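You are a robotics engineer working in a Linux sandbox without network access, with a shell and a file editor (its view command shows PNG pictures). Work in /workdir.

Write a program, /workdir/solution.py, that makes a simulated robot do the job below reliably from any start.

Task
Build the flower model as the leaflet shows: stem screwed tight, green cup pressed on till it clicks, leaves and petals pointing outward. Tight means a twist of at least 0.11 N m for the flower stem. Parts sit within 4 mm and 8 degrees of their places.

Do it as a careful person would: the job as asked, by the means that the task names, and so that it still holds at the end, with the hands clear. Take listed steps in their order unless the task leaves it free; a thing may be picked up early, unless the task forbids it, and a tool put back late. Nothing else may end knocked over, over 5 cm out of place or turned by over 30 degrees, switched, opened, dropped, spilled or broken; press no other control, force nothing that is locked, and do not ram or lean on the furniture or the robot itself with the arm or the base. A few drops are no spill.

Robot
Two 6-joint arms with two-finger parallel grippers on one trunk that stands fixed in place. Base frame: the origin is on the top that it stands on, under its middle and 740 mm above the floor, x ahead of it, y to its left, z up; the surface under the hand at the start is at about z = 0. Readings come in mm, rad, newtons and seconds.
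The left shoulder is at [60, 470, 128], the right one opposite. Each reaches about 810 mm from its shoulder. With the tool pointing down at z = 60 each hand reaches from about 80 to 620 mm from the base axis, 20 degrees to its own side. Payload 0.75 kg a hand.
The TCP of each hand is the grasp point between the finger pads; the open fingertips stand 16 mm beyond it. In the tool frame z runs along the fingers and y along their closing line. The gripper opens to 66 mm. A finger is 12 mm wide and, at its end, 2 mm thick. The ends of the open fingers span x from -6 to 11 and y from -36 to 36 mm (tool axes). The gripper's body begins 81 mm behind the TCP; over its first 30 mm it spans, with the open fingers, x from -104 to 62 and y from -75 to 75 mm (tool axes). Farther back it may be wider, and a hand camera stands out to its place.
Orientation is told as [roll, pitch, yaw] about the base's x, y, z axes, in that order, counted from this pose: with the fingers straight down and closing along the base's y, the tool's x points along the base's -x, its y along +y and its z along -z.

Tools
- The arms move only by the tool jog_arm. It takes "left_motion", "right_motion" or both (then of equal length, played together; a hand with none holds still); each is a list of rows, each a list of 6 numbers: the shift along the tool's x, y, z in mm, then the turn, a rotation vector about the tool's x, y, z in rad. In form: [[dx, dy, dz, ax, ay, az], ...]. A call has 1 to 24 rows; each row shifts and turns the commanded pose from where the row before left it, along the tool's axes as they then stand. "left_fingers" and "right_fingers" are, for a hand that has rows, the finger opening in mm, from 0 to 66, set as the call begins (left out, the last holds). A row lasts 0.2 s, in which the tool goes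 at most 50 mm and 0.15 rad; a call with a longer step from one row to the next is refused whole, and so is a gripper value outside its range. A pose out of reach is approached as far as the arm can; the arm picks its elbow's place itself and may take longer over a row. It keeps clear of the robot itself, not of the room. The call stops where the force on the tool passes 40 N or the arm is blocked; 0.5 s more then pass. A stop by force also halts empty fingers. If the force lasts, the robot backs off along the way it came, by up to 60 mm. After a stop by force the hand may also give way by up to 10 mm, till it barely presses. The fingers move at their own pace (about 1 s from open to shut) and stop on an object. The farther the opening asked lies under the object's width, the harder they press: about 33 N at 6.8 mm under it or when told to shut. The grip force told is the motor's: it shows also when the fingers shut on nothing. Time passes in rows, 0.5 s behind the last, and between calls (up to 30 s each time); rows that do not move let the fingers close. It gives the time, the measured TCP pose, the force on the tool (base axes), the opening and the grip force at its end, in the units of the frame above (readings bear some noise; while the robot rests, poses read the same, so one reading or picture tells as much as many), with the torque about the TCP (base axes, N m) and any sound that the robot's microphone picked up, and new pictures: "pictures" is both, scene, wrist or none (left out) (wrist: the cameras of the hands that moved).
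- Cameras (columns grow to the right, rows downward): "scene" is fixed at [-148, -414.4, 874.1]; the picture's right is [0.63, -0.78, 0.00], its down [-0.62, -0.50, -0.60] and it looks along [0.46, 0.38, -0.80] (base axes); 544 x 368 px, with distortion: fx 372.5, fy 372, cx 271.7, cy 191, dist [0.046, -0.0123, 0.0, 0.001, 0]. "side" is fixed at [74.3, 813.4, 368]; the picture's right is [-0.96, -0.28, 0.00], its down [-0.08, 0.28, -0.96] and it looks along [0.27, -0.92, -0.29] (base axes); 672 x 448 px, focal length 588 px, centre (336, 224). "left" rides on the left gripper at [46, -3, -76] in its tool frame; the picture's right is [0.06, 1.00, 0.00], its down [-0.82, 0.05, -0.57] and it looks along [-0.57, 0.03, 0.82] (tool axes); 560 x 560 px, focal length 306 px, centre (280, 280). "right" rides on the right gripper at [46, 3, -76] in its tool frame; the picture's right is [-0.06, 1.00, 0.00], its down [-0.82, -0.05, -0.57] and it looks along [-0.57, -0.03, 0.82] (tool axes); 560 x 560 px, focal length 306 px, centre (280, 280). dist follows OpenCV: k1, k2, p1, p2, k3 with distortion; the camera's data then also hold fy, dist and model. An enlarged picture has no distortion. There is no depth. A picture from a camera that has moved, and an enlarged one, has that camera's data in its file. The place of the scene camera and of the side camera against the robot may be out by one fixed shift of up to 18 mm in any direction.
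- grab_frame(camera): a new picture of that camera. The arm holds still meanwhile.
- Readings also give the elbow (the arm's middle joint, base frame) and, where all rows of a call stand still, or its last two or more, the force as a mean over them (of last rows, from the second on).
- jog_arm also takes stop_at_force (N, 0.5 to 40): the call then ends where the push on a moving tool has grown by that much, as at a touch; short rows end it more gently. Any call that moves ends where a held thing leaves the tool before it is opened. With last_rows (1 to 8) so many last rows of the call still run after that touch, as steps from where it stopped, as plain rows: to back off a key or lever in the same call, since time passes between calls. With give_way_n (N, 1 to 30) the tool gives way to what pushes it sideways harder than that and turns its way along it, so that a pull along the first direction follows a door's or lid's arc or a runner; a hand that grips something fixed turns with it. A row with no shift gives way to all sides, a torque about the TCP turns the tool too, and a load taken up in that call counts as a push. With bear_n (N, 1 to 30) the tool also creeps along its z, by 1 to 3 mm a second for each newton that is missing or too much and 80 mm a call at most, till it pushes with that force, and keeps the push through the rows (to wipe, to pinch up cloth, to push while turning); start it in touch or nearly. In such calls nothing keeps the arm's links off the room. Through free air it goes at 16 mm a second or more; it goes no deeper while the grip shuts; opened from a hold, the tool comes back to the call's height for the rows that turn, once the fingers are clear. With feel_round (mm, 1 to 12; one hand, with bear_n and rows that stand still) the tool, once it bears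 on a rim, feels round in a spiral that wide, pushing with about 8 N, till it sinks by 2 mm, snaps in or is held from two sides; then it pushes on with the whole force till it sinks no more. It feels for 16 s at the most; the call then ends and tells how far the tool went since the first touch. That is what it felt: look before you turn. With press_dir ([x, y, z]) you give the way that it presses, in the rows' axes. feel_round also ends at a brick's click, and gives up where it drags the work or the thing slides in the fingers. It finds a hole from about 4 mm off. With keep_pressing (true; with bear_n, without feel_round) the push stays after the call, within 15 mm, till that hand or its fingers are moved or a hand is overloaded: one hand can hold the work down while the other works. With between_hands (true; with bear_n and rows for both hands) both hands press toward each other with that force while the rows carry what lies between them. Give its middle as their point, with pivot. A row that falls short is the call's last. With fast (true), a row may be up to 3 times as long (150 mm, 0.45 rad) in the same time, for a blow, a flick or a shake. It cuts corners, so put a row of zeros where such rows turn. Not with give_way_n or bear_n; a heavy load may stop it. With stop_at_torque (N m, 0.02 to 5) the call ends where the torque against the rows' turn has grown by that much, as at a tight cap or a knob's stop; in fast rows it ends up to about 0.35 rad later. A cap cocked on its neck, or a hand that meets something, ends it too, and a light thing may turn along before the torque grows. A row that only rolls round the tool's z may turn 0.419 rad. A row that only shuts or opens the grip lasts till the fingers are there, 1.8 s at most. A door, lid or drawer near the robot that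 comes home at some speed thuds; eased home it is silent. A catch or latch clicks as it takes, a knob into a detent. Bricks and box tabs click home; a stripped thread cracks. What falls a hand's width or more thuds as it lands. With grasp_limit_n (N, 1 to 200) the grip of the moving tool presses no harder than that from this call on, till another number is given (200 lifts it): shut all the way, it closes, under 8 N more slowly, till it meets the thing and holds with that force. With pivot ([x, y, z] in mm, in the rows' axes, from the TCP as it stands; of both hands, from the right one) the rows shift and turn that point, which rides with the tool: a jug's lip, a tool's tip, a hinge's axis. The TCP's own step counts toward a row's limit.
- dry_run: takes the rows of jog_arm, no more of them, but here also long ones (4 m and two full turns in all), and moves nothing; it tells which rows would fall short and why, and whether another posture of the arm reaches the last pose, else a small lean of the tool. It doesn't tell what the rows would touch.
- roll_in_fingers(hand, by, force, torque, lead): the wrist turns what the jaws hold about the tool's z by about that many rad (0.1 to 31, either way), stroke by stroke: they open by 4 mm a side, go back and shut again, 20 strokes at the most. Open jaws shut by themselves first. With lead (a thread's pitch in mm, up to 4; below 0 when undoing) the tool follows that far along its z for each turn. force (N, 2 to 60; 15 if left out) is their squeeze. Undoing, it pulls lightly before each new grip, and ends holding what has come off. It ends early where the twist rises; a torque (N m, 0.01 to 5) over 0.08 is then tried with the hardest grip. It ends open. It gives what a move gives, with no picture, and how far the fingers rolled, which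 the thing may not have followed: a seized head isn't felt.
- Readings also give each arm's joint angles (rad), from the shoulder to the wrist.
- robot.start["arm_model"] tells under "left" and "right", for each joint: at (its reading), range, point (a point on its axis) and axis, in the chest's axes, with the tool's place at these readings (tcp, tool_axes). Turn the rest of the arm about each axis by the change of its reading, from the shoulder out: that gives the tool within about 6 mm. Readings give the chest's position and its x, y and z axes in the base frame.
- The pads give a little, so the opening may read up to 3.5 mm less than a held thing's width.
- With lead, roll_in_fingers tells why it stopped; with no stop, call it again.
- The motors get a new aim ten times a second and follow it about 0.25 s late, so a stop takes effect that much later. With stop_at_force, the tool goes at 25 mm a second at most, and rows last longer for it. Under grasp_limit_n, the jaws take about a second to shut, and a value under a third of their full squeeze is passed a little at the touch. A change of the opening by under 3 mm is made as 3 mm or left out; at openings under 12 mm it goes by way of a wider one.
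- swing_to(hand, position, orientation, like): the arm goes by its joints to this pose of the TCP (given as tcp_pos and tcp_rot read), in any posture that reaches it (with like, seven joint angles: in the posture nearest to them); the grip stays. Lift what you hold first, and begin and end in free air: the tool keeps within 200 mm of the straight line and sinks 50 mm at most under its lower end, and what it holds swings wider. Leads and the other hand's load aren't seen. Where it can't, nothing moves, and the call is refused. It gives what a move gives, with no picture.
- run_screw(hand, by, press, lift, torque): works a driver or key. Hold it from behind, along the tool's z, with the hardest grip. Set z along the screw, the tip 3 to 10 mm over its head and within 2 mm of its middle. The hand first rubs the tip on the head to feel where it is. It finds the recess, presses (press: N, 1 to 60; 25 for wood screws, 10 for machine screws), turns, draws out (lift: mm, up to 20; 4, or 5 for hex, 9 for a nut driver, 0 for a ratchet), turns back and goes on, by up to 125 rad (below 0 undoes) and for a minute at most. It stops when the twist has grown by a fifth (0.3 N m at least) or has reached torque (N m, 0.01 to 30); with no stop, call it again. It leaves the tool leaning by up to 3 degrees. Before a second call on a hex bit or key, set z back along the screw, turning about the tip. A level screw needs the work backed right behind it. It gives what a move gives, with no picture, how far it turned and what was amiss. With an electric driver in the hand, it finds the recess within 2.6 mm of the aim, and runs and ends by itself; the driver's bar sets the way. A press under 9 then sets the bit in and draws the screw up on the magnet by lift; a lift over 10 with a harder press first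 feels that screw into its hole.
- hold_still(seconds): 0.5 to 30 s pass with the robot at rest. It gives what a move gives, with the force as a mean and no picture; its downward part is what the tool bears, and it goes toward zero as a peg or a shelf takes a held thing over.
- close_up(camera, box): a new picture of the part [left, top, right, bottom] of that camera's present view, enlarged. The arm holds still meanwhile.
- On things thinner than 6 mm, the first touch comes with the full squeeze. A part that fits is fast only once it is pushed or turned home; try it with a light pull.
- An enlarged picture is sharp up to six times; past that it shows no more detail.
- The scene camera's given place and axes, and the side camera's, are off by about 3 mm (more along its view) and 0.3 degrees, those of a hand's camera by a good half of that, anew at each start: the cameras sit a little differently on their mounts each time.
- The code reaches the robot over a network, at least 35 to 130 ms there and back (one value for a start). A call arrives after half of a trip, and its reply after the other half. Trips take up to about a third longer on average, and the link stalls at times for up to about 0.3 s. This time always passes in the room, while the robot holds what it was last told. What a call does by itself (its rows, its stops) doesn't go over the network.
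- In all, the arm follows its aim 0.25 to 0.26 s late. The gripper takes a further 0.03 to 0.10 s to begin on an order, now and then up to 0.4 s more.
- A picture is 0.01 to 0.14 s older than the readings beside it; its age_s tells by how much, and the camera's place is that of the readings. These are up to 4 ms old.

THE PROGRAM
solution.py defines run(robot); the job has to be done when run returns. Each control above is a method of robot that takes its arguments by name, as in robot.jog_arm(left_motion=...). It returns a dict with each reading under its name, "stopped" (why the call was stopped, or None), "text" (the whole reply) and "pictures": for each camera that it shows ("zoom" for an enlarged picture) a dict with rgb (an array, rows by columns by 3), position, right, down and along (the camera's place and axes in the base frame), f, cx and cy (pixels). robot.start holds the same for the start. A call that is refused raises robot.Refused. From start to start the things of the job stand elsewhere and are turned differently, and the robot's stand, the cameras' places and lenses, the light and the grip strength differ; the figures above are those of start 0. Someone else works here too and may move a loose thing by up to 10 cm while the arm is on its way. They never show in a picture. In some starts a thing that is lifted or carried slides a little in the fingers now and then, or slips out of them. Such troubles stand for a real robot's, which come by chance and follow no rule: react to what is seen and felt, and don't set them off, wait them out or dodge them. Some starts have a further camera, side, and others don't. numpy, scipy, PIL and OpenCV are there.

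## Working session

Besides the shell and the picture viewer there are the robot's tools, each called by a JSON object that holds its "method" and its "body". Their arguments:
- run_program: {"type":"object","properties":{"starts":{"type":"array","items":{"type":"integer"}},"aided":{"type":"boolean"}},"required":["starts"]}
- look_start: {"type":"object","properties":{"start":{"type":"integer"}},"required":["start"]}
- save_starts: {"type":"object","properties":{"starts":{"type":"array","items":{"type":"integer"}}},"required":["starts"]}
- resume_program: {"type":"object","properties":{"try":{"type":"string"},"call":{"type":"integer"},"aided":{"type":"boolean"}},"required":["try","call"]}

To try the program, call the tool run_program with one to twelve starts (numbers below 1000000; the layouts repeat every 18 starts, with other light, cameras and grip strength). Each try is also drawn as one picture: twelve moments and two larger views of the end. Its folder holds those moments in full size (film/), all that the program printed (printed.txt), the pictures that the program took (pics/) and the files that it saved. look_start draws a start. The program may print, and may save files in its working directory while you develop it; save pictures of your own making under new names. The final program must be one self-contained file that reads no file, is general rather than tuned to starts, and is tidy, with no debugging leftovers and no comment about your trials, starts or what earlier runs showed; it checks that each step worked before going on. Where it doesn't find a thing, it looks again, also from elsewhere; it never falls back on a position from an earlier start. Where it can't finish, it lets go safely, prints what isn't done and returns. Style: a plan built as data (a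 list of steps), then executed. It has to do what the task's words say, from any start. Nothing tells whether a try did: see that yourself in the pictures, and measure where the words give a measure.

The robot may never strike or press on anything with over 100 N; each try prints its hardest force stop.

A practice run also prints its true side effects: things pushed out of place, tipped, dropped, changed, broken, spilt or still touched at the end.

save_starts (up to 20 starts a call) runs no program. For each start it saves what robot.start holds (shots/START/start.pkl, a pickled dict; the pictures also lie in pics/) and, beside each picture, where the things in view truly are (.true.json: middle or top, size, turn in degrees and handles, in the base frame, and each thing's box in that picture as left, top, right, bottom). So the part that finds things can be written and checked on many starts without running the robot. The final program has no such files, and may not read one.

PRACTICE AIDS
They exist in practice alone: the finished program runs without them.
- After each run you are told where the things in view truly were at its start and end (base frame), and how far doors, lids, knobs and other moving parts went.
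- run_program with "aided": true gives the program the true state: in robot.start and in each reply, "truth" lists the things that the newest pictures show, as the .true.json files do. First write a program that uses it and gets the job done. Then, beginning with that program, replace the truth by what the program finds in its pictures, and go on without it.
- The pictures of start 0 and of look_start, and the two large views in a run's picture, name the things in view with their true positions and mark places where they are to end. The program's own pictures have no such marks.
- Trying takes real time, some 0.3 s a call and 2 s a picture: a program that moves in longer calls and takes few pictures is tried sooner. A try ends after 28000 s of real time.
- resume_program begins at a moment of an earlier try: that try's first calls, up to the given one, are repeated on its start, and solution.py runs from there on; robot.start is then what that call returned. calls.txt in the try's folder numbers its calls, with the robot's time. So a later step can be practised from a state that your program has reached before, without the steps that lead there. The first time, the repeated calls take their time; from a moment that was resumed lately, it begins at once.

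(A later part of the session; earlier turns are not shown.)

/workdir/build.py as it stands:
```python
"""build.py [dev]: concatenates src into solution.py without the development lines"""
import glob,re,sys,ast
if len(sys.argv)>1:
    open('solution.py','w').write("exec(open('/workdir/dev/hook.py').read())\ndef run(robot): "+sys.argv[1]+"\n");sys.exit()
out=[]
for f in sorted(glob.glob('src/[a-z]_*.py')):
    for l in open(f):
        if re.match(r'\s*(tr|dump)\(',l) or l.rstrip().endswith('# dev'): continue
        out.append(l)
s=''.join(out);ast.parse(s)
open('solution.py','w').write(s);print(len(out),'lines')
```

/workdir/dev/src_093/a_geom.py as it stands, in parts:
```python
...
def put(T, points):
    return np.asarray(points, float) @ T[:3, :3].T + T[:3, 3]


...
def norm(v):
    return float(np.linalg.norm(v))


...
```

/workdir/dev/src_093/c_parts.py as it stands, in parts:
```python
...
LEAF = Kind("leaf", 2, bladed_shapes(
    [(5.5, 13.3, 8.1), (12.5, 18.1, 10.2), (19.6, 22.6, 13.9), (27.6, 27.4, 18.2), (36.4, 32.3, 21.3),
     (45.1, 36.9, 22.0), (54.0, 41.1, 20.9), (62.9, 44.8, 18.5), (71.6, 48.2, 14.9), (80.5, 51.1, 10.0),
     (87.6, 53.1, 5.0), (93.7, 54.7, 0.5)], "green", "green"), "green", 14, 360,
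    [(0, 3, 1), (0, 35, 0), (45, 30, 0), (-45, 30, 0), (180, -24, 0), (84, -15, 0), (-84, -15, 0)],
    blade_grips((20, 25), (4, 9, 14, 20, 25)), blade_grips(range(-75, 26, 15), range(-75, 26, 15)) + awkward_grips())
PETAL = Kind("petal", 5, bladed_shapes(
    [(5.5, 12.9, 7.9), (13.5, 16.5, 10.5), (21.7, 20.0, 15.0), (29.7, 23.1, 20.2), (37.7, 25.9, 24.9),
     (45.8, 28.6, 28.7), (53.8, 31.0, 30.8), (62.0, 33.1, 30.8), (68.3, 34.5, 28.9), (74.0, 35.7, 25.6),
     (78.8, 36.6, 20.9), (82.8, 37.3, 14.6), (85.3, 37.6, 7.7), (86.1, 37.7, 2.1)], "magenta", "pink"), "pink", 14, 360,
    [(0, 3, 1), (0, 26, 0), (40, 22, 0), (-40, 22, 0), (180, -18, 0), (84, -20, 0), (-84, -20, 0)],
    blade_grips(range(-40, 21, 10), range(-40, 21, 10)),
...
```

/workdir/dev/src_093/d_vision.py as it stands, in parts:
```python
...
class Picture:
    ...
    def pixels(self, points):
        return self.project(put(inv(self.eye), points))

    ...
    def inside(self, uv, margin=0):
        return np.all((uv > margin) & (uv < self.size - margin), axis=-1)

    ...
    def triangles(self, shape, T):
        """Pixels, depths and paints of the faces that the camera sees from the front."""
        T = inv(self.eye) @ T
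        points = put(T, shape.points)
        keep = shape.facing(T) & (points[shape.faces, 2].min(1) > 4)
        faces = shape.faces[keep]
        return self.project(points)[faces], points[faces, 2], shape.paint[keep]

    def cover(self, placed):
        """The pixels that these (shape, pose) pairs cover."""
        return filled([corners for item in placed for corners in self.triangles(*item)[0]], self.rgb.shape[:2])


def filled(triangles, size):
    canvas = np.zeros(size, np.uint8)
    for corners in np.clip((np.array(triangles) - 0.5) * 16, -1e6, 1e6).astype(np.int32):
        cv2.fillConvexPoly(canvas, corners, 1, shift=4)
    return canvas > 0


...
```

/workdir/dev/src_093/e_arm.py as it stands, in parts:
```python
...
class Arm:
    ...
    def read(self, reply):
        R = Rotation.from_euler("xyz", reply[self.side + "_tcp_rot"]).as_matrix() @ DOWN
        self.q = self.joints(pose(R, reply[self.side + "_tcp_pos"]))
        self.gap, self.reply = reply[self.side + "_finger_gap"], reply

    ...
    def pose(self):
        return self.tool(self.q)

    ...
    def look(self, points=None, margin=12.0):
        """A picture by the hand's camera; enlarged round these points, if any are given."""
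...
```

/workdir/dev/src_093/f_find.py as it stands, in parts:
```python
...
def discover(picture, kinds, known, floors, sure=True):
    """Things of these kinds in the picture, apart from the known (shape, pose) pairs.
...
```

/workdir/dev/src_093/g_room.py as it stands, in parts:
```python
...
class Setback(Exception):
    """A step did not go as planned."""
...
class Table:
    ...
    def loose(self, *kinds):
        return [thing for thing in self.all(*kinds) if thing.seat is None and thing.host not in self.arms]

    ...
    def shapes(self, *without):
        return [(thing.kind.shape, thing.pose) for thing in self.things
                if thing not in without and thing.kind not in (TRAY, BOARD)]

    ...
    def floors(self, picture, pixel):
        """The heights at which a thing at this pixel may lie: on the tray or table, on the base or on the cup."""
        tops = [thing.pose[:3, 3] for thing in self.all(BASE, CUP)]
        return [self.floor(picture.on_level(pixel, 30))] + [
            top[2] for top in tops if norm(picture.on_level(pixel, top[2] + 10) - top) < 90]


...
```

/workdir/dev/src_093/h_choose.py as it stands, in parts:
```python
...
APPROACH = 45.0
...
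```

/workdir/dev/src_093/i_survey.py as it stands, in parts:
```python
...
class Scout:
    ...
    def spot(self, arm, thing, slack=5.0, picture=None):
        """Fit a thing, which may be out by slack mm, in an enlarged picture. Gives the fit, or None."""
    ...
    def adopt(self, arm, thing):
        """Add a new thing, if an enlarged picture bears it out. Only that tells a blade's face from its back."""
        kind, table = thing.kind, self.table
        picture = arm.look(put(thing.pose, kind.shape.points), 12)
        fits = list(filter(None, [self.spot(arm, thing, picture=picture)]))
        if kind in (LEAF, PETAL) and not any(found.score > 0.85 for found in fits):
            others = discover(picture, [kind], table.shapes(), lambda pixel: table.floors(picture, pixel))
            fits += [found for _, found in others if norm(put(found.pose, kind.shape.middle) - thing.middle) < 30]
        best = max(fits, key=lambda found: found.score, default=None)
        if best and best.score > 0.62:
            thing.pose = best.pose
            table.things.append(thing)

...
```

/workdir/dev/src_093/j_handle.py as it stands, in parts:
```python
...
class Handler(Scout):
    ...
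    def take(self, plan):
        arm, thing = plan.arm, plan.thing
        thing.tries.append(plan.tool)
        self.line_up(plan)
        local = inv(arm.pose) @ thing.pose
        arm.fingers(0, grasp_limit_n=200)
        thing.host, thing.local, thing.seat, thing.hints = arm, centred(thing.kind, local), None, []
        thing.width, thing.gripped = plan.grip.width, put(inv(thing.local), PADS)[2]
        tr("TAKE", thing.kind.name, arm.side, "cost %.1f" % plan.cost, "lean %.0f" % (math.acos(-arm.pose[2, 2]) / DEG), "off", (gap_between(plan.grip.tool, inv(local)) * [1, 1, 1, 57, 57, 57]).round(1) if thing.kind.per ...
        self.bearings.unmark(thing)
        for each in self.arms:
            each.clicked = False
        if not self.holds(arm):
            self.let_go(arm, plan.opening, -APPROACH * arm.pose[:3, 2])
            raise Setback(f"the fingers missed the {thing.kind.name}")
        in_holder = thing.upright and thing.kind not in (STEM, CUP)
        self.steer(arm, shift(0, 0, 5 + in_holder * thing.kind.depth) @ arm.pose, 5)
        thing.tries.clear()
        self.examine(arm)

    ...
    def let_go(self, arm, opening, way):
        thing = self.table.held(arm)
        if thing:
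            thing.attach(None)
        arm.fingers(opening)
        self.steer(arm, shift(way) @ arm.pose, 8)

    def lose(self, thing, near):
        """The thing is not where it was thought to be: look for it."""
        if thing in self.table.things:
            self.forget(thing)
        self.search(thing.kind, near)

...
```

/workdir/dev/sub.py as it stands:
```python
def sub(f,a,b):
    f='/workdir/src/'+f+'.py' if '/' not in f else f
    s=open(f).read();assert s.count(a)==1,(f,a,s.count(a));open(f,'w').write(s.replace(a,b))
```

```bash
cd /workdir; cat src/l_plan*; cat src/k_build*
```

```text
# ----------------------------------------------------------------------------
# The plan, in the leaflet's order.
# ----------------------------------------------------------------------------
Step = namedtuple("Step", "name action arguments", defaults=[()])
PLAN = [
    Step("find the base and the parts", Builder.look_round),
    Step("stand the stem on the base", Builder.fit_parts, (STEM, 1)),
    Step("screw the stem tight", Builder.screw),
    *(Step(f"put in leaf {k}", Builder.fit_parts, (LEAF, k)) for k in (1, 2)),
    Step("set the cup on the stem", Builder.fit_parts, (CUP, 1)),
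    Step("press the cup till it clicks", Builder.press),
    *(Step(f"put in petal {k}", Builder.fit_parts, (PETAL, k)) for k in range(1, 6)),
    Step("put in the pistil", Builder.fit_parts, (PISTIL, 1)),
    *(Step(f"put in stamen {k}", Builder.fit_parts, (STAMEN, k)) for k in range(1, 6)),
    Step("set the cup level", Builder.level),
    Step("check the flower", Builder.inspect),
]
ATTEMPTS = 8


def carry_out(builder, step):
    """Tells whether the step could be done."""
    for setbacks in range(ATTEMPTS):
        try:
            if setbacks:
                builder.recover(setbacks)
            step.action(builder, *step.arguments)
            dump(builder, step.name)
            return True
        except (Setback, builder.arms[0].robot.Refused) as trouble:
            print(f"{step.name}: {trouble}")
            tr("SETBACK", trouble)
            dump(builder, "setback")
    return False


def run(robot):
    builder = Builder(robot)
    undone = list(PLAN)
    while undone and carry_out(builder, undone[0]):
        undone.pop(0)
    if not carry_out(builder, Step("take the hands clear", Builder.withdraw)):
        undone.append(Step("take the hands clear", None))
    print("Not done: " + "; ".join(step.name for step in undone) if undone else "The flower is built.")


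# ----------------------------------------------------------------------------
# Building.
# ----------------------------------------------------------------------------
FEELING = (1.2, 1.2, 2.4, 3.6)  # the rings on which a hole is felt for
SNUG, TIGHT = 0.11, 0.2  # N m as read, of which about 0.05 is the wrist's friction


class Builder(Handler):
    def look_round(self):
        if not self.table.one(BASE):
            self.get_bearings()
        self.survey()

    def doubt(self, arm, T, host, point):
        """How uncertain a point of the host would be after a look from T."""
        lens = arm.robot.start["pictures"][arm.side]
        held = self.table.held(arm)
        picture = Picture(lens, T @ arm.mount)
        screens = [(finger_shape(arm.gap), T), *self.table.shapes(host, held)]
        screens += [(held.kind.shape, T @ held.local)] if held else []
        line = outline(picture, host.kind.bare, host.pose, joined([picture.triangles(*s) for s in screens]), 80)
        if line is None or len(line.uv) < 25:
            return math.inf
        J = edge_rows(picture, host.pose, line.points, line.normals)[1]
        H = belief(host.pose, (6, 6, 2), np.array([1, 1, 5]) * DEG) + J.T @ J * 0.1
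        A = np.c_[np.eye(3), np.cross(np.eye(3), point).T]
        return math.sqrt(np.trace(A @ np.linalg.solve(H, A.T)))

    def sight_host(self, arm, host):
        self.bearings.loosen(host, (2, 2, 0.3), (2, 2, 2) if host.kind is CUP else (0.15, 0.15, 1.5))
        return self.sight(arm, host)

    def view_host(self, arm, host, point, tool):
        """Look at the host from near this pose, past the fingers and what they hold."""
        room, views = Room(self.table, arm), []
        ahead, aside = unit(np.cross(tool[:3, 1], -Z)), tool[:3, 1]
        offsets = [x * ahead + y * aside + z * Z for x in (0, -45, -90, -140, 50) for z in (0, 30, 70, 120)
                   for y in (0, 55, -55, 100, -100, 150, -150, 200, -200)]
        for offset in sorted(offsets, key=norm):
            q, cost = arm.solve(shift(offset) @ tool), norm(offset) / 120
            if len(views) >= 2 and cost > min(view[0] for view in views):
                break
            if arm.room(q) > 0.03 and room.whole(q, arm.gap) > (14 if offset.any() else 3):
                cost += self.doubt(arm, shift(offset) @ tool, host, point)
                views += [(cost, offset)] if cost < math.inf else []
        for cost, offset in sorted(views, key=lambda view: view[0])[:2]:
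            tr("view", round(cost, 2), offset.round())
            self.go(arm, shift(offset) @ tool)
            if self.sight_host(arm, host):
                return
        self.find_again(host)
        raise Setback(f"the {host.kind.name} is not where it was")

    def seat_pose(self, kind, number):
        return self.table.one(host_of(kind)).pose @ seats(kind)[number]

    def seats_left(self, kind):
        """The numbers of the free seat that is farthest from the parts and of all nearer seats, in that order."""
        shoulder, taken = self.arms[kind is not PETAL].shoulder, [thing.seat for thing in self.table.seated(kind)]
        order = sorted(range(kind.count), key=lambda k: -norm(self.seat_pose(kind, k)[:3, 3] - shoulder))
        return list(dropwhile(lambda k: k in taken, order))

    def seating(self, arm, kind, seat, grip):
        """The tool's pose over the seat, and the part's turn on it."""
        _, option = Room(self.table, arm).stance(seatings(kind, seat, grip), 0.04)
        if option is None:
            raise Setback(f"the {kind.name} sits wrongly in the fingers")
        return shift(option[2]) @ option[1], option[4]

    def fit_parts(self, kind, count):
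        while len(self.table.seated(kind)) < count:
            self.fit_part(kind)

    def fit_part(self, kind):
        """Take a part, unless a hand has one already, and seat it. Only a stamen may go to a nearer seat first."""
        table, numbers = self.table, self.seats_left(kind)[:None if kind is STAMEN else 1]
        seat, taken = self.seat_pose(kind, numbers[0]), [thing.seat for thing in table.seated(kind)]
        for arm in filter(table.held, self.arms):
            thing = table.held(arm)
            for number in numbers if thing.kind is kind and len(thing.tries) < 2 else ():
                if number not in taken and Room(table, arm).stance(
                        seatings(kind, self.seat_pose(kind, number), self.grip_of(arm)), 0.04)[1]:
                    return self.seat_part(arm, number)
            self.lay_down(arm, lay_bys(table, thing, seat))
        self.clear_seat(kind, seat)
        plan, number = self.pass_on(kind, numbers) or (self.make_ready(kind, seat), numbers[0])
        if kind is CUP:  # once it is in the hand, the cup hides the base
            self.view_host(plan.arm, table.one(BASE), Z * CUP_TOP, self.seating(plan.arm, kind, seat, plan.grip)[0])
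        self.take(plan)
        self.seat_part(plan.arm, number, seen=kind is CUP)

    def pass_on(self, kind, numbers):
        """A part that can hardly be taken straight to the first of these seats is stood in one of the others, for
        the other arm to take on. Gives the next move as a plan and a seat's number, or None."""
        def easy(things, number):
            plan = choose_direct(self.table, things, kind, self.seat_pose(kind, number))
            return (plan, number) if plan and plan.cost < EASY else None

        loose, (first, *others) = self.table.loose(kind), numbers
        if not others or easy(loose, first):
            return None
        standing = {thing.seat: thing for thing in self.table.seated(kind) if thing.seat in others}
        moves = chain((easy([thing], first) for thing in standing.values()),
                      (easy([Thing(kind, self.seat_pose(kind, k))], first) and easy(loose, k)
                       for k in others if k not in standing))
        return next(filter(None, moves), None)

    def seat_part(self, arm, number, seen=False):
        """Put the held part into this seat. seen: its host has just been looked at."""
        thing = self.table.held(arm)
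        kind = thing.kind
        host, seat = self.table.one(host_of(kind)), seats(kind)[number]
        over = lambda: self.seating(arm, kind, host.pose @ seat, self.grip_of(arm))
        thing.tries.append(over()[0])
        for radius in FEELING:
            if not seen:
                self.view_host(arm, host, seat[:3, 3], over()[0])
            self.examine_at(arm, over()[0])
            (tool, spin), seen = over(), False
            self.go(arm, tool)
            if self.insert(arm, host, seat @ spin, radius):
                return self.release(arm, host, number, seat @ spin)
        raise Setback(f"the {kind.name} does not find its hole")

    def insert(self, arm, host, seat, radius):
        """Bring the held part's tip to its hole, feel round for it under a light push, and push the part home.
        Tells whether it went in; if not, it is lifted off again."""
        thing = self.table.held(arm)
        kind, depth, tip = thing.kind, thing.kind.depth, Z * thing.kind.shape.points[:, 2].min()
        tool = lambda xy, z: host.pose @ seat @ shift(*xy, z) @ inv(thing.local)
        place = lambda: put(inv(host.pose @ seat) @ thing.pose, tip) - tip
        middle, down = np.zeros(2), {STEM: 5, CUP: 6}.get(kind, 1.5)

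        def push(point, steps, goal):
            """Push toward each (place, force) in turn till the part is down to this height. Tells whether it is."""
            pushes = arm.bear(point, [(tool(xy, place()[2]), force) for xy, force in steps])
            return place()[2] < goal or any(place()[2] < goal for _ in pushes)

        for z in (9, 6, 3):
            self.steer(arm, tool(middle, depth + z), 3)
        tr("over", radius, place().round(1))
        if place()[2] > depth + 0.7 and not arm.move(tool(middle, depth - 2), 2, free=False):
            raise Setback(f"the {kind.name} met something: {arm.reply['stopped']}")
        tr("   lower", place().round(1), arm.reply[arm.side + "_ft_force"], arm.gap)
        ring = [radius * np.array([math.cos(a), math.sin(a)]) for a in np.arange(0, 6.2, 0.9 / radius)]
        steps = [(middle, force) for force in (1, 2, 3, 3, *(6, 9, 12, 14) * (kind is CUP))] + [(xy, 3) for xy in ring]
        entered = push(put(thing.local, tip), steps, depth - (4.5 if kind is CUP else 3.5))
        if entered:
            push(PADS, [(place()[:2], force) for force in (3, 3, 3, 4, 5, 6, 7)], down)
            push(PADS, [(place()[:2], 3)], -math.inf)  # it may sit higher in the fingers than was seen
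        slid = put(inv(thing.local), PADS)[2] - thing.gripped  # it has to be in its hole even if this was seen wrongly
        home = entered and place()[2] < min(down + 4, down + 8 - slid)
        tr("   height", entered, "slid %.1f" % slid, round(place()[2], 1))
        arm.move(arm.pose, free=False)
        if not home:
            self.steer(arm, shift(0, 0, depth + 12 - place()[2]) @ arm.pose, 4)
        return home

    def release(self, arm, host, number, seat):
        """Let go of a part that is in its seat, and see that it stays there."""
        thing, room = self.table.held(arm), Room(self.table, arm)
        opening = next((gap for gap in (thing.width + 18, thing.width + 13) if min(
            room.hand(shift(0, 0, z) @ arm.pose, gap) for z in (8, 20, 35)) > 5), thing.width + 8)
        self.let_go(arm, opening, Z * 35)
        thing.host, thing.local, thing.seat, thing.tries = host, seat, number, []
        self.check_seat(arm, thing)

    def sits(self, thing, T, give):
        """Whether a part that is seen at T is in its seat, or at least on its way in."""
        kind = thing.kind
        miss = gap_between(nearest_turn(kind, thing.host.pose @ seats(kind)[thing.seat], T), T)
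        tr("SEATED", kind.name, (miss * [1, 1, 1, 57, 57, 57]).round(1))
        miss = miss / give
        return (norm(miss[:2]) < (5 if kind is CUP else 3.5) and norm(miss[3:5]) < 7.5 * DEG
                and miss[2] < (10 if kind in (STEM, CUP) and not thing.fast else 3)
                and (not kind.period or abs(miss[5]) < 5 * DEG))

    def check_seat(self, arm, thing, give=1.0):
        """Look at a seated part, if need be from other sides. One that is seen to be out counts as loose again.
        give widens the bounds, for a look from afar."""
        seen, gone = None, False
        places = [arm.pose, arm.pose, shift(0, 0, 30) @ arm.pose,
                  *(gaze(arm, thing.middle, 250, *look) for look in ((0, 35), *CLOSE_LOOKS[:3]))]
        for k, T in enumerate(places):
            if k > 1 and not self.try_going(arm, T) or k and not self.sight_host(arm, thing.host):
                continue
            picture = arm.look(put(thing.pose, thing.kind.shape.points), 10)
            found = self.spot(arm, thing, 3, picture)
            if found and self.sits(thing, found.pose, give):
                thing.pose = thing.pose if thing.kind is STEM else found.pose
                return
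            seen, gone = found or seen, gone or self.in_sight(picture, thing)
        if seen or gone:
            thing.attach(None)
            thing.seat, thing.fast = None, False
            if seen:
                thing.pose = seen.pose
            else:
                self.lose(thing, thing.middle)
            raise Setback(f"the {thing.kind.name} is not in its seat")

    def screw(self):
        """Turn the stem stroke by stroke in a light grip, which slips once it is down; then tighten it twice."""
        self.fit_parts(STEM, 1)
        base, stem = self.table.one(BASE), self.table.one(STEM)
        arm = min(self.arms, key=lambda each: norm(each.shoulder - base.middle))
        at = lambda roll, z=85: tool_pose(base.pose[:3, 3] + z * Z, heading(base.middle - arm.shoulder) - roll)
        beside = lambda: at(0, 105) @ shift(55, 0, 0)
        if arm.room(arm.solve(at(0))) < -0.12:
            raise Setback("the base is too far away")

        def twist_to(roll, readings=1):
            """Turn, pressing down so that the base does not turn along. Gives the twist."""
            q = arm.solve(at(roll, (arm.pose[2, 3] - base.pose[2, 3] - 1).clip(70, 85)))
            if not arm.follow([q] * 3, push=arm.bend(-Z * 7, np.zeros(3))):
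                raise Setback(f"the turn was stopped: {arm.reply['stopped']}")
            tr("   twist", round(roll, 2), arm.reply[arm.side + "_moment"][2], arm.reply[arm.side + "_grasp_force"], arm.reply[arm.side + "_ft_force"][2], round(arm.pose[2, 3] - base.pose[2, 3], 1))
            return arm.twist(readings)

        def tighten(roll):
            """Turn on by small steps in the full grip. Tells whether the twist grew to tight."""
            arm.jog([[0] * 6] * 2, 0, grasp_limit_n=200)
            most = 0.0
            for step in range(1, 17):
                most = max(most, twist_to(roll + 0.022 * step, 3))
                tr("   most", round(most, 3))
                if most >= TIGHT or step >= 3 and most < SNUG:
                    break
            return most >= TIGHT

        self.go(arm, beside(), 34)
        self.view_host(arm, base, 85 * Z, beside())
        self.go(arm, beside())
        self.steer(arm, at(0), 10)
        tight = 0
        try:
            for _ in range(14):
                arm.follow([arm.solve(at(-2.2))])
                arm.settle(at(-2.2), 0.7)
                arm.fingers(0, grasp_limit_n=15)
                rolls = (roll for roll in np.linspace(-2.2, 2.0, 6)[1:] if twist_to(roll) > SNUG)
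                roll = -2.2 if tight else next(rolls, None)
                tight = tight + 1 if roll is not None and tighten(roll) else 0
                if tight == 2:
                    break
                arm.move(arm.pose, free=False)
                arm.fingers(34)
        finally:
            arm.move(arm.pose, free=False)
            arm.fingers(34)
            arm.follow([arm.solve(at(0))])
            self.steer(arm, beside(), 12)
        self.bearings.loosen(base, (1, 1, 0.1), (0.1, 0.1, 10))
        self.view_host(arm, base, 85 * Z, beside())
        found = self.spot(arm, stem, 3)
        tr("SCREWED", tight, found and show(inv(base.pose) @ found.pose))
        if tight < 2 or found and (inv(base.pose) @ found.pose)[2, 3] > 3:
            raise Setback("the stem is not tight")
        stem.fast = True

    def press(self):
        """Press the cup home with the fingertips on its boss, steering them so that it does not cock."""
        self.fit_parts(CUP, 1)
        base, cup = self.table.one(BASE), self.table.one(CUP)

        def stance(arm):
            top, outward = put(cup.pose, Z * BOSS), heading(cup.middle - arm.shoulder)
            return Room(self.table, arm, cup).stance(
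                ((lean / 15) ** 2, tool_pose(top, outward, lean * DEG) @ shift(-EDGE), Z * 30, 13)
                for lean in range(4, 45, 3))

        arm = min(self.arms, key=lambda each: stance(each)[0])
        for _ in range(2):
            if stance(arm)[1] is None:
                raise Setback("the cup is out of reach")
            tool = stance(arm)[1][1]
            self.go(arm, shift(0, 0, 30) @ tool, 13)
            if not self.sight(arm, cup, 4):
                self.check_seat(arm, cup)
        for z in (20, 8, 4):
            self.steer(arm, shift(0, 0, z) @ tool, 4)
        arm.move(shift(0, 0, -2) @ tool, 2, free=False)
        over_stem = shift((put(cup.pose, Z * (2 - CUP_FOOT)) - put(tool, EDGE)) * [1, 1, 0]) @ tool
        clicked = lambda: any(each.clicked for each in self.arms)
        for _ in arm.bear(EDGE, [(over_stem, force) for force in range(3, 46, 3)]):
            if clicked():
                break
        arm.move(arm.pose, free=False)
        self.steer(arm, shift(0, 0, 30) @ tool, 8)
        if not clicked():
            cup.tries.append(tool)
            home = self.sight(arm, cup, 5) and (inv(base.pose) @ cup.pose)[2, 3] < CUP_TOP + 2.5
            if len(cup.tries) < 3 or not home:
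                raise Setback("the cup has not clicked")
        cup.pose, cup.fast = nearest_turn(CUP, base.pose @ seats(CUP)[0], cup.pose), True
        self.sight(arm, cup, 5)
        self.bearings.unmark(base)
        self.bearings.mark(cup, (1.5, 1.5, 1), (1, 1, 1))

    def recover(self, setbacks):
        """Take stock after a setback."""
        stopped = any(arm.reply.get("stopped") for arm in self.arms)
        for arm in self.arms:
            thing = self.table.held(arm)
            if thing and not self.holds(arm):
                arm.fingers(34)
                self.lose(thing, thing.middle)
                stopped = False
        if stopped or setbacks % 3 == 0:
            self.look_again()

    def overlook(self, host):
        """Look at the base or the cup from afar. Gives the arm that has seen it, or None."""
        arm = min(self.arms, key=lambda each: norm(each.shoulder - host.middle))
        looks = [(350, 0, 45), (350, 0, 30)] if host.kind is BASE else [(280, *look) for look in CLOSE_LOOKS]
        return next((arm for look in looks
                     if self.try_going(arm, gaze(arm, host.pose[:3, 3], *look)) and self.sight_host(arm, host)), None)

    def level(self):
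        """The cup has some play on the stem. While it leans, press its high side down."""
        base, cup, foot = self.table.one(BASE), self.table.one(CUP), shift(0, 0, -CUP_FOOT)
        for limit in (1.6, 1.8, 2, 2):
            if not self.overlook(cup):
                self.find_again(cup)
                continue
            up = (inv(cup.pose) @ base.pose)[:3, 2]
            tr("LEAN", round(angle_between(up, Z) / DEG, 1), (up[:2] / DEG).round(1))
            if angle_between(up, Z) < limit * DEG:
                return
            spot = max(RIM_SPOTS, key=lambda point: unit(point[:2]) @ up[:2])
            self.nudge(put(cup.pose, spot), put(cup.pose @ foot @ pose(swing(Z, up)) @ inv(foot), spot))
        raise Setback("the cup is not level")

    def nudge(self, start, goal):
        """Push a point that gives easily down to the goal, with the shut fingers."""
        def stance(arm):
            return Room(self.table, arm).stance(
                ((lean / 35) ** 2, tool_pose(start + 10 * Z, yaw * DEG, lean * DEG) @ shift(-EDGE), Z * 30, 0)
                for lean in range(4, 50, 8) for yaw in range(0, 360, 20))

        arm = min(self.arms, key=lambda each: stance(each)[0])
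        if stance(arm)[1] is None:
            raise Setback("there is no room for the fingers")
        tool = shift(0, 0, -10) @ stance(arm)[1][1]
        self.go(arm, shift(0, 0, 40) @ tool, 0)
        for way, step in ((20 * Z, 8), (8 * Z, 4), (4 * Z, 3), (goal - start + 0.5 * Z, 1.5), (40 * Z, 8)):
            self.steer(arm, shift(way) @ tool, step)
            tr("NUDGE", arm.side, (start - goal).round(1), (put(arm.pose, EDGE) - goal).round(1))

    def inspect(self):
        """Look at every part once more. What has come out is put back."""
        for kinds in ((LEAF,), (PETAL, PISTIL, STAMEN)):
            for kind in kinds:
                self.fit_parts(kind, kind.count)
            arm = self.overlook(self.table.one(host_of(kinds[0])))
            for thing in self.table.seated(*kinds) if arm else ():
                self.check_seat(arm, thing, 2)

    def withdraw(self):
        """Lay down what the hands hold, and take them clear."""
        for arm in self.arms:
            thing = self.table.held(arm)
            if thing and self.holds(arm):
                places = [(0, T) for T, _ in zip(free_places(self.table, thing.kind), range(200))]
                self.lay_down(arm, places + on_end(thing, places))
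            self.go(arm, view_pose(arm, HOME), 66)
```

```bash
cd /workdir; cat > /tmp/edit.py <<'EOF'
exec(open('dev/sub.py').read())
sub('d_vision','''        return filled([corners for item in placed for corners in self.triangles(*item)[0]], self.rgb.shape[:2])
''','''        return filled([corners for item in placed for corners in self.triangles(*item)[0]], self.rgb.shape[:2])

    def shows(self, point):
        """Whether a point is in the picture, and not behind the fingers or what they hold."""
        u, v = uv = self.pixels(point)
        return bool(self.inside(uv, 1)) and not self.cover(self.screens)[int(v), int(u)]
''')
sub('i_survey','''        """Add a new thing, if an enlarged picture bears it out. Only that tells a blade's face from its back."""
        kind, table = thing.kind, self.table
        picture = arm.look(put(thing.pose, kind.shape.points), 12)
        fits = list(filter(None, [self.spot(arm, thing, picture=picture)]))
        if kind in (LEAF, PETAL) and not any(found.score > 0.85 for found in fits):
            others = discover(picture, [kind], table.shapes(), lambda pixel: table.floors(picture, pixel))
            fits += [found for _, found in others if norm(put(found.pose, kind.shape.middle) - thing.middle) < 30]
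''','''        """Add a new thing, if an enlarged picture bears it out. Only that tells a blade's face from its back,
        and only with its block in view can one end be told from the other."""
        kind, table, blade = thing.kind, self.table, thing.kind in (LEAF, PETAL)
        picture = arm.look(put(thing.pose, kind.shape.points), 12)
        clear = lambda found: found and (not blade or picture.shows(found.pose[:3, 3]))
        fits = list(filter(clear, [self.spot(arm, thing, picture=picture)]))
        if blade and not any(found.score > 0.85 for found in fits):
            others = discover(picture, [kind], table.shapes(), lambda pixel: table.floors(picture, pixel))
            fits += [found for _, found in others
                     if clear(found) and norm(put(found.pose, kind.shape.middle) - thing.middle) < 30]
''')
sub('j_handle','''            self.let_go(arm, plan.opening, -APPROACH * arm.pose[:3, 2])
            raise Setback(f"the fingers missed the {thing.kind.name}")
''','''            self.let_go(arm, plan.opening, -APPROACH * arm.pose[:3, 2])
            self.lose(thing, thing.middle)
            for found in self.table.loose(thing.kind):
                found.tries += thing.tries * bool(norm(found.middle - thing.middle) < 20)
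            raise Setback(f"the fingers missed the {thing.kind.name}")
''')
EOF
python3 /tmp/edit.py; grep -n "class Thing" -A40 src/g_room.py src/f_find.py | head -90; grep -n "def look" -A28 src/e_arm.py; grep -n "def picture" -A14 src/e_arm.py
```

```text
src/g_room.py:10:class Thing:
src/g_room.py-11-    """Its pose is counted from its host's (a hand or another thing), if it has one.
src/g_room.py-12-    fast: screwed or clicked home. tries: the tool's poses in which taking or seating it has failed.
src/g_room.py-13-    width, gripped: its width in the hand and the pads' last sure height on it. hints: unconfirmed poses in the hand."""
src/g_room.py-14-
src/g_room.py-15-    def __init__(self, kind, T):
src/g_room.py-16-        self.kind, self.local = kind, T
src/g_room.py-17-        self.host, self.seat, self.fast, self.tries = None, None, False, []
src/g_room.py-18-        self.width, self.gripped, self.hints = 0.0, 0.0, []
src/g_room.py-19-
src/g_room.py-20-    @property
src/g_room.py-21-    def pose(self):
src/g_room.py-22-        return self.host.pose @ self.local if self.host else self.local
src/g_room.py-23-
src/g_room.py-24-    @pose.setter
src/g_room.py-25-    def pose(self, T):
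src/g_room.py-26-        self.local = inv(self.host.pose) @ T if self.host else T
src/g_room.py-27-
src/g_room.py-28-    @property
src/g_room.py-29-    def middle(self):
src/g_room.py-30-        return put(self.pose, self.kind.shape.middle)
src/g_room.py-31-
src/g_room.py-32-    @property
src/g_room.py-33-    def upright(self):
src/g_room.py-34-        return self.pose[2, 2] > math.cos(9 * DEG)
src/g_room.py-35-
src/g_room.py-36-    def attach(self, host):
src/g_room.py-37-        T, self.host = self.pose, host
src/g_room.py-38-        self.pose = T
src/g_room.py-39-
src/g_room.py-40-
src/g_room.py-41-@lru_cache(None)
src/g_room.py-42-def hand_hull(gap, solid=False):
src/g_room.py-43-    """Corners, planes and the index of each convex piece's first plane. solid: with the room between the fingers."""
src/g_room.py-44-    pieces = list(finger_shape(gap).points.reshape(4, 10, 3)[::2, :8].reshape(1 if solid else 2, -1, 3))
src/g_room.py-45-    for back, front, half, far, near in ((-30, 26, min(gap / 2 + 42, 75), -82, -60), (-24, 24, 75, -112, -81),
src/g_room.py-46-                                         (20, 64, 22, -125, -74), (-109, 30, 42, -160, -100),
src/g_room.py-47-                                         (-42, 42, 42, -230, -111)):
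src/g_room.py-48-        pieces.append(np.array([[x, y, z] for x in (back, front) for y in (-half, half) for z in (far, near)]))
src/g_room.py-49-    planes = [np.unique(ConvexHull(piece).equations.round(4), axis=0) for piece in pieces]
src/g_room.py-50-    return np.vstack(pieces), np.vstack(planes), np.cumsum([0] + [len(p) for p in planes[:-1]])
196:    def look(self, points=None, margin=12.0):
197-        """A picture by the hand's camera; enlarged round these points, if any are given."""
198-        if points is None:
199-            return self.picture(self.robot.grab_frame(camera=self.side)["pictures"][self.side])
200-        lens = self.robot.start["pictures"][self.side]
201-        size = lens["rgb"].shape[0]
202-        local = put(inv(self.eye), np.reshape(points, (-1, 3)))
203-        depth = np.maximum(local[:, 2:], 20)
204-        uv = np.clip([lens["cx"], lens["cy"]] + lens["f"] * local[:, :2] / depth, 0, size)
205-        side = int(np.clip(np.ptp(uv, axis=0).max() + 2 * margin * lens["f"] / np.median(depth), size / 6, size))
206-        left, top = np.clip((uv.min(0) + uv.max(0) - side) / 2, 0, size - side).astype(int).tolist()
207-        reply = self.robot.close_up(camera=self.side, box=[left, top, left + side, top + side])
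208-        return self.picture(reply["pictures"]["zoom"])
209-
210-    def learn_camera(self, data):
211-        """The grey fingers show the camera's colour cast, and where it sits against them."""
212-        picture, T = self.picture(data), self.pose
213-        pixels = picture.rgb[~grown(~picture.cover(picture.screens), 12)]
214-        low, high = np.percentile(pixels.mean(1), [25, 70])
215-        grey = pixels[(pixels.mean(1) >= low) & (pixels.mean(1) <= high)].mean(0)
216-        self.gains = self.gains * np.clip(grey.mean() / grey * [0.985, 0.99, 1.025], 0.8, 1.25)
217-        picture = Picture(data, self.eye, self.gains)
218-        found = fit([picture], finger_shape(self.gap), T, 5, belief(T, 1.8, 0.15 * DEG, about=self.mount[:3, 3]))
219-        if found.score > 0.3:
220-            self.mount = inv(found.pose) @ self.eye
221-
222-
223-def eye_of(data):
224-    U, _, V = np.linalg.svd(np.array([data["right"], data["down"], data["along"]]).T)
192:    def picture(self, data):
193-        screens = [(finger_shape(self.gap), self.pose)]
194-        return Picture(data, self.eye, self.gains, screens)
195-
196-    def look(self, points=None, margin=12.0):
197-        """A picture by the hand's camera; enlarged round these points, if any are given."""
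198-        if points is None:
199-            return self.picture(self.robot.grab_frame(camera=self.side)["pictures"][self.side])
200-        lens = self.robot.start["pictures"][self.side]
201-        size = lens["rgb"].shape[0]
202-        local = put(inv(self.eye), np.reshape(points, (-1, 3)))
203-        depth = np.maximum(local[:, 2:], 20)
204-        uv = np.clip([lens["cx"], lens["cy"]] + lens["f"] * local[:, :2] / depth, 0, size)
205-        side = int(np.clip(np.ptp(uv, axis=0).max() + 2 * margin * lens["f"] / np.median(depth), size / 6, size))
206-        left, top = np.clip((uv.min(0) + uv.max(0) - side) / 2, 0, size - side).astype(int).tolist()
```

```bash
cd /workdir; cat > /tmp/edit.py <<'EOF'
exec(open('dev/sub.py').read())
sub('d_vision','and not behind the fingers or what they hold.','and not behind a finger.')
sub('j_handle','''                found.tries += thing.tries * bool(norm(found.middle - thing.middle) < 20)
''','''                if norm(found.middle - thing.middle) < 20:
                    found.tries = thing.tries
''')
EOF
python3 /tmp/edit.py; python3 build.py; awk 'length>120' solution.py | wc -l; grep -nE "\btr\(|dump\(|open\(|# dev" solution.py | head; python3 -m pyflakes solution.py 2>/dev/null | head; md5sum solution.py; diff dev/solution_093.py solution.py
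```

```text
2249 lines
0
5ae50f3ea30579cce97db0cdba7667ba  solution.py
439a440,444
>     def shows(self, point):
>         """Whether a point is in the picture, and not behind a finger."""
>         u, v = uv = self.pixels(point)
>         return bool(self.inside(uv, 1)) and not self.cover(self.screens)[int(v), int(u)]
> 
1522,1523c1527,1529
<         """Add a new thing, if an enlarged picture bears it out. Only that tells a blade's face from its back."""
<         kind, table = thing.kind, self.table
---
>         """Add a new thing, if an enlarged picture bears it out. Only that tells a blade's face from its back,
>         and only with its block in view can one end be told from the other."""
>         kind, table, blade = thing.kind, self.table, thing.kind in (LEAF, PETAL)
1525,1526c1531,1533
<         fits = list(filter(None, [self.spot(arm, thing, picture=picture)]))
<         if kind in (LEAF, PETAL) and not any(found.score > 0.85 for found in fits):
---
>         clear = lambda found: found and (not blade or picture.shows(found.pose[:3, 3]))
>         fits = list(filter(clear, [self.spot(arm, thing, picture=picture)]))
>         if blade and not any(found.score > 0.85 for found in fits):
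1528c1535,1536
<             fits += [found for _, found in others if norm(put(found.pose, kind.shape.middle) - thing.middle) < 30]
---
>             fits += [found for _, found in others
>                      if clear(found) and norm(put(found.pose, kind.shape.middle) - thing.middle) < 30]
1732a1741,1744
>             self.lose(thing, thing.middle)
>             for found in self.table.loose(thing.kind):
>                 if norm(found.middle - thing.middle) < 20:
>                     found.tries = thing.tries
```

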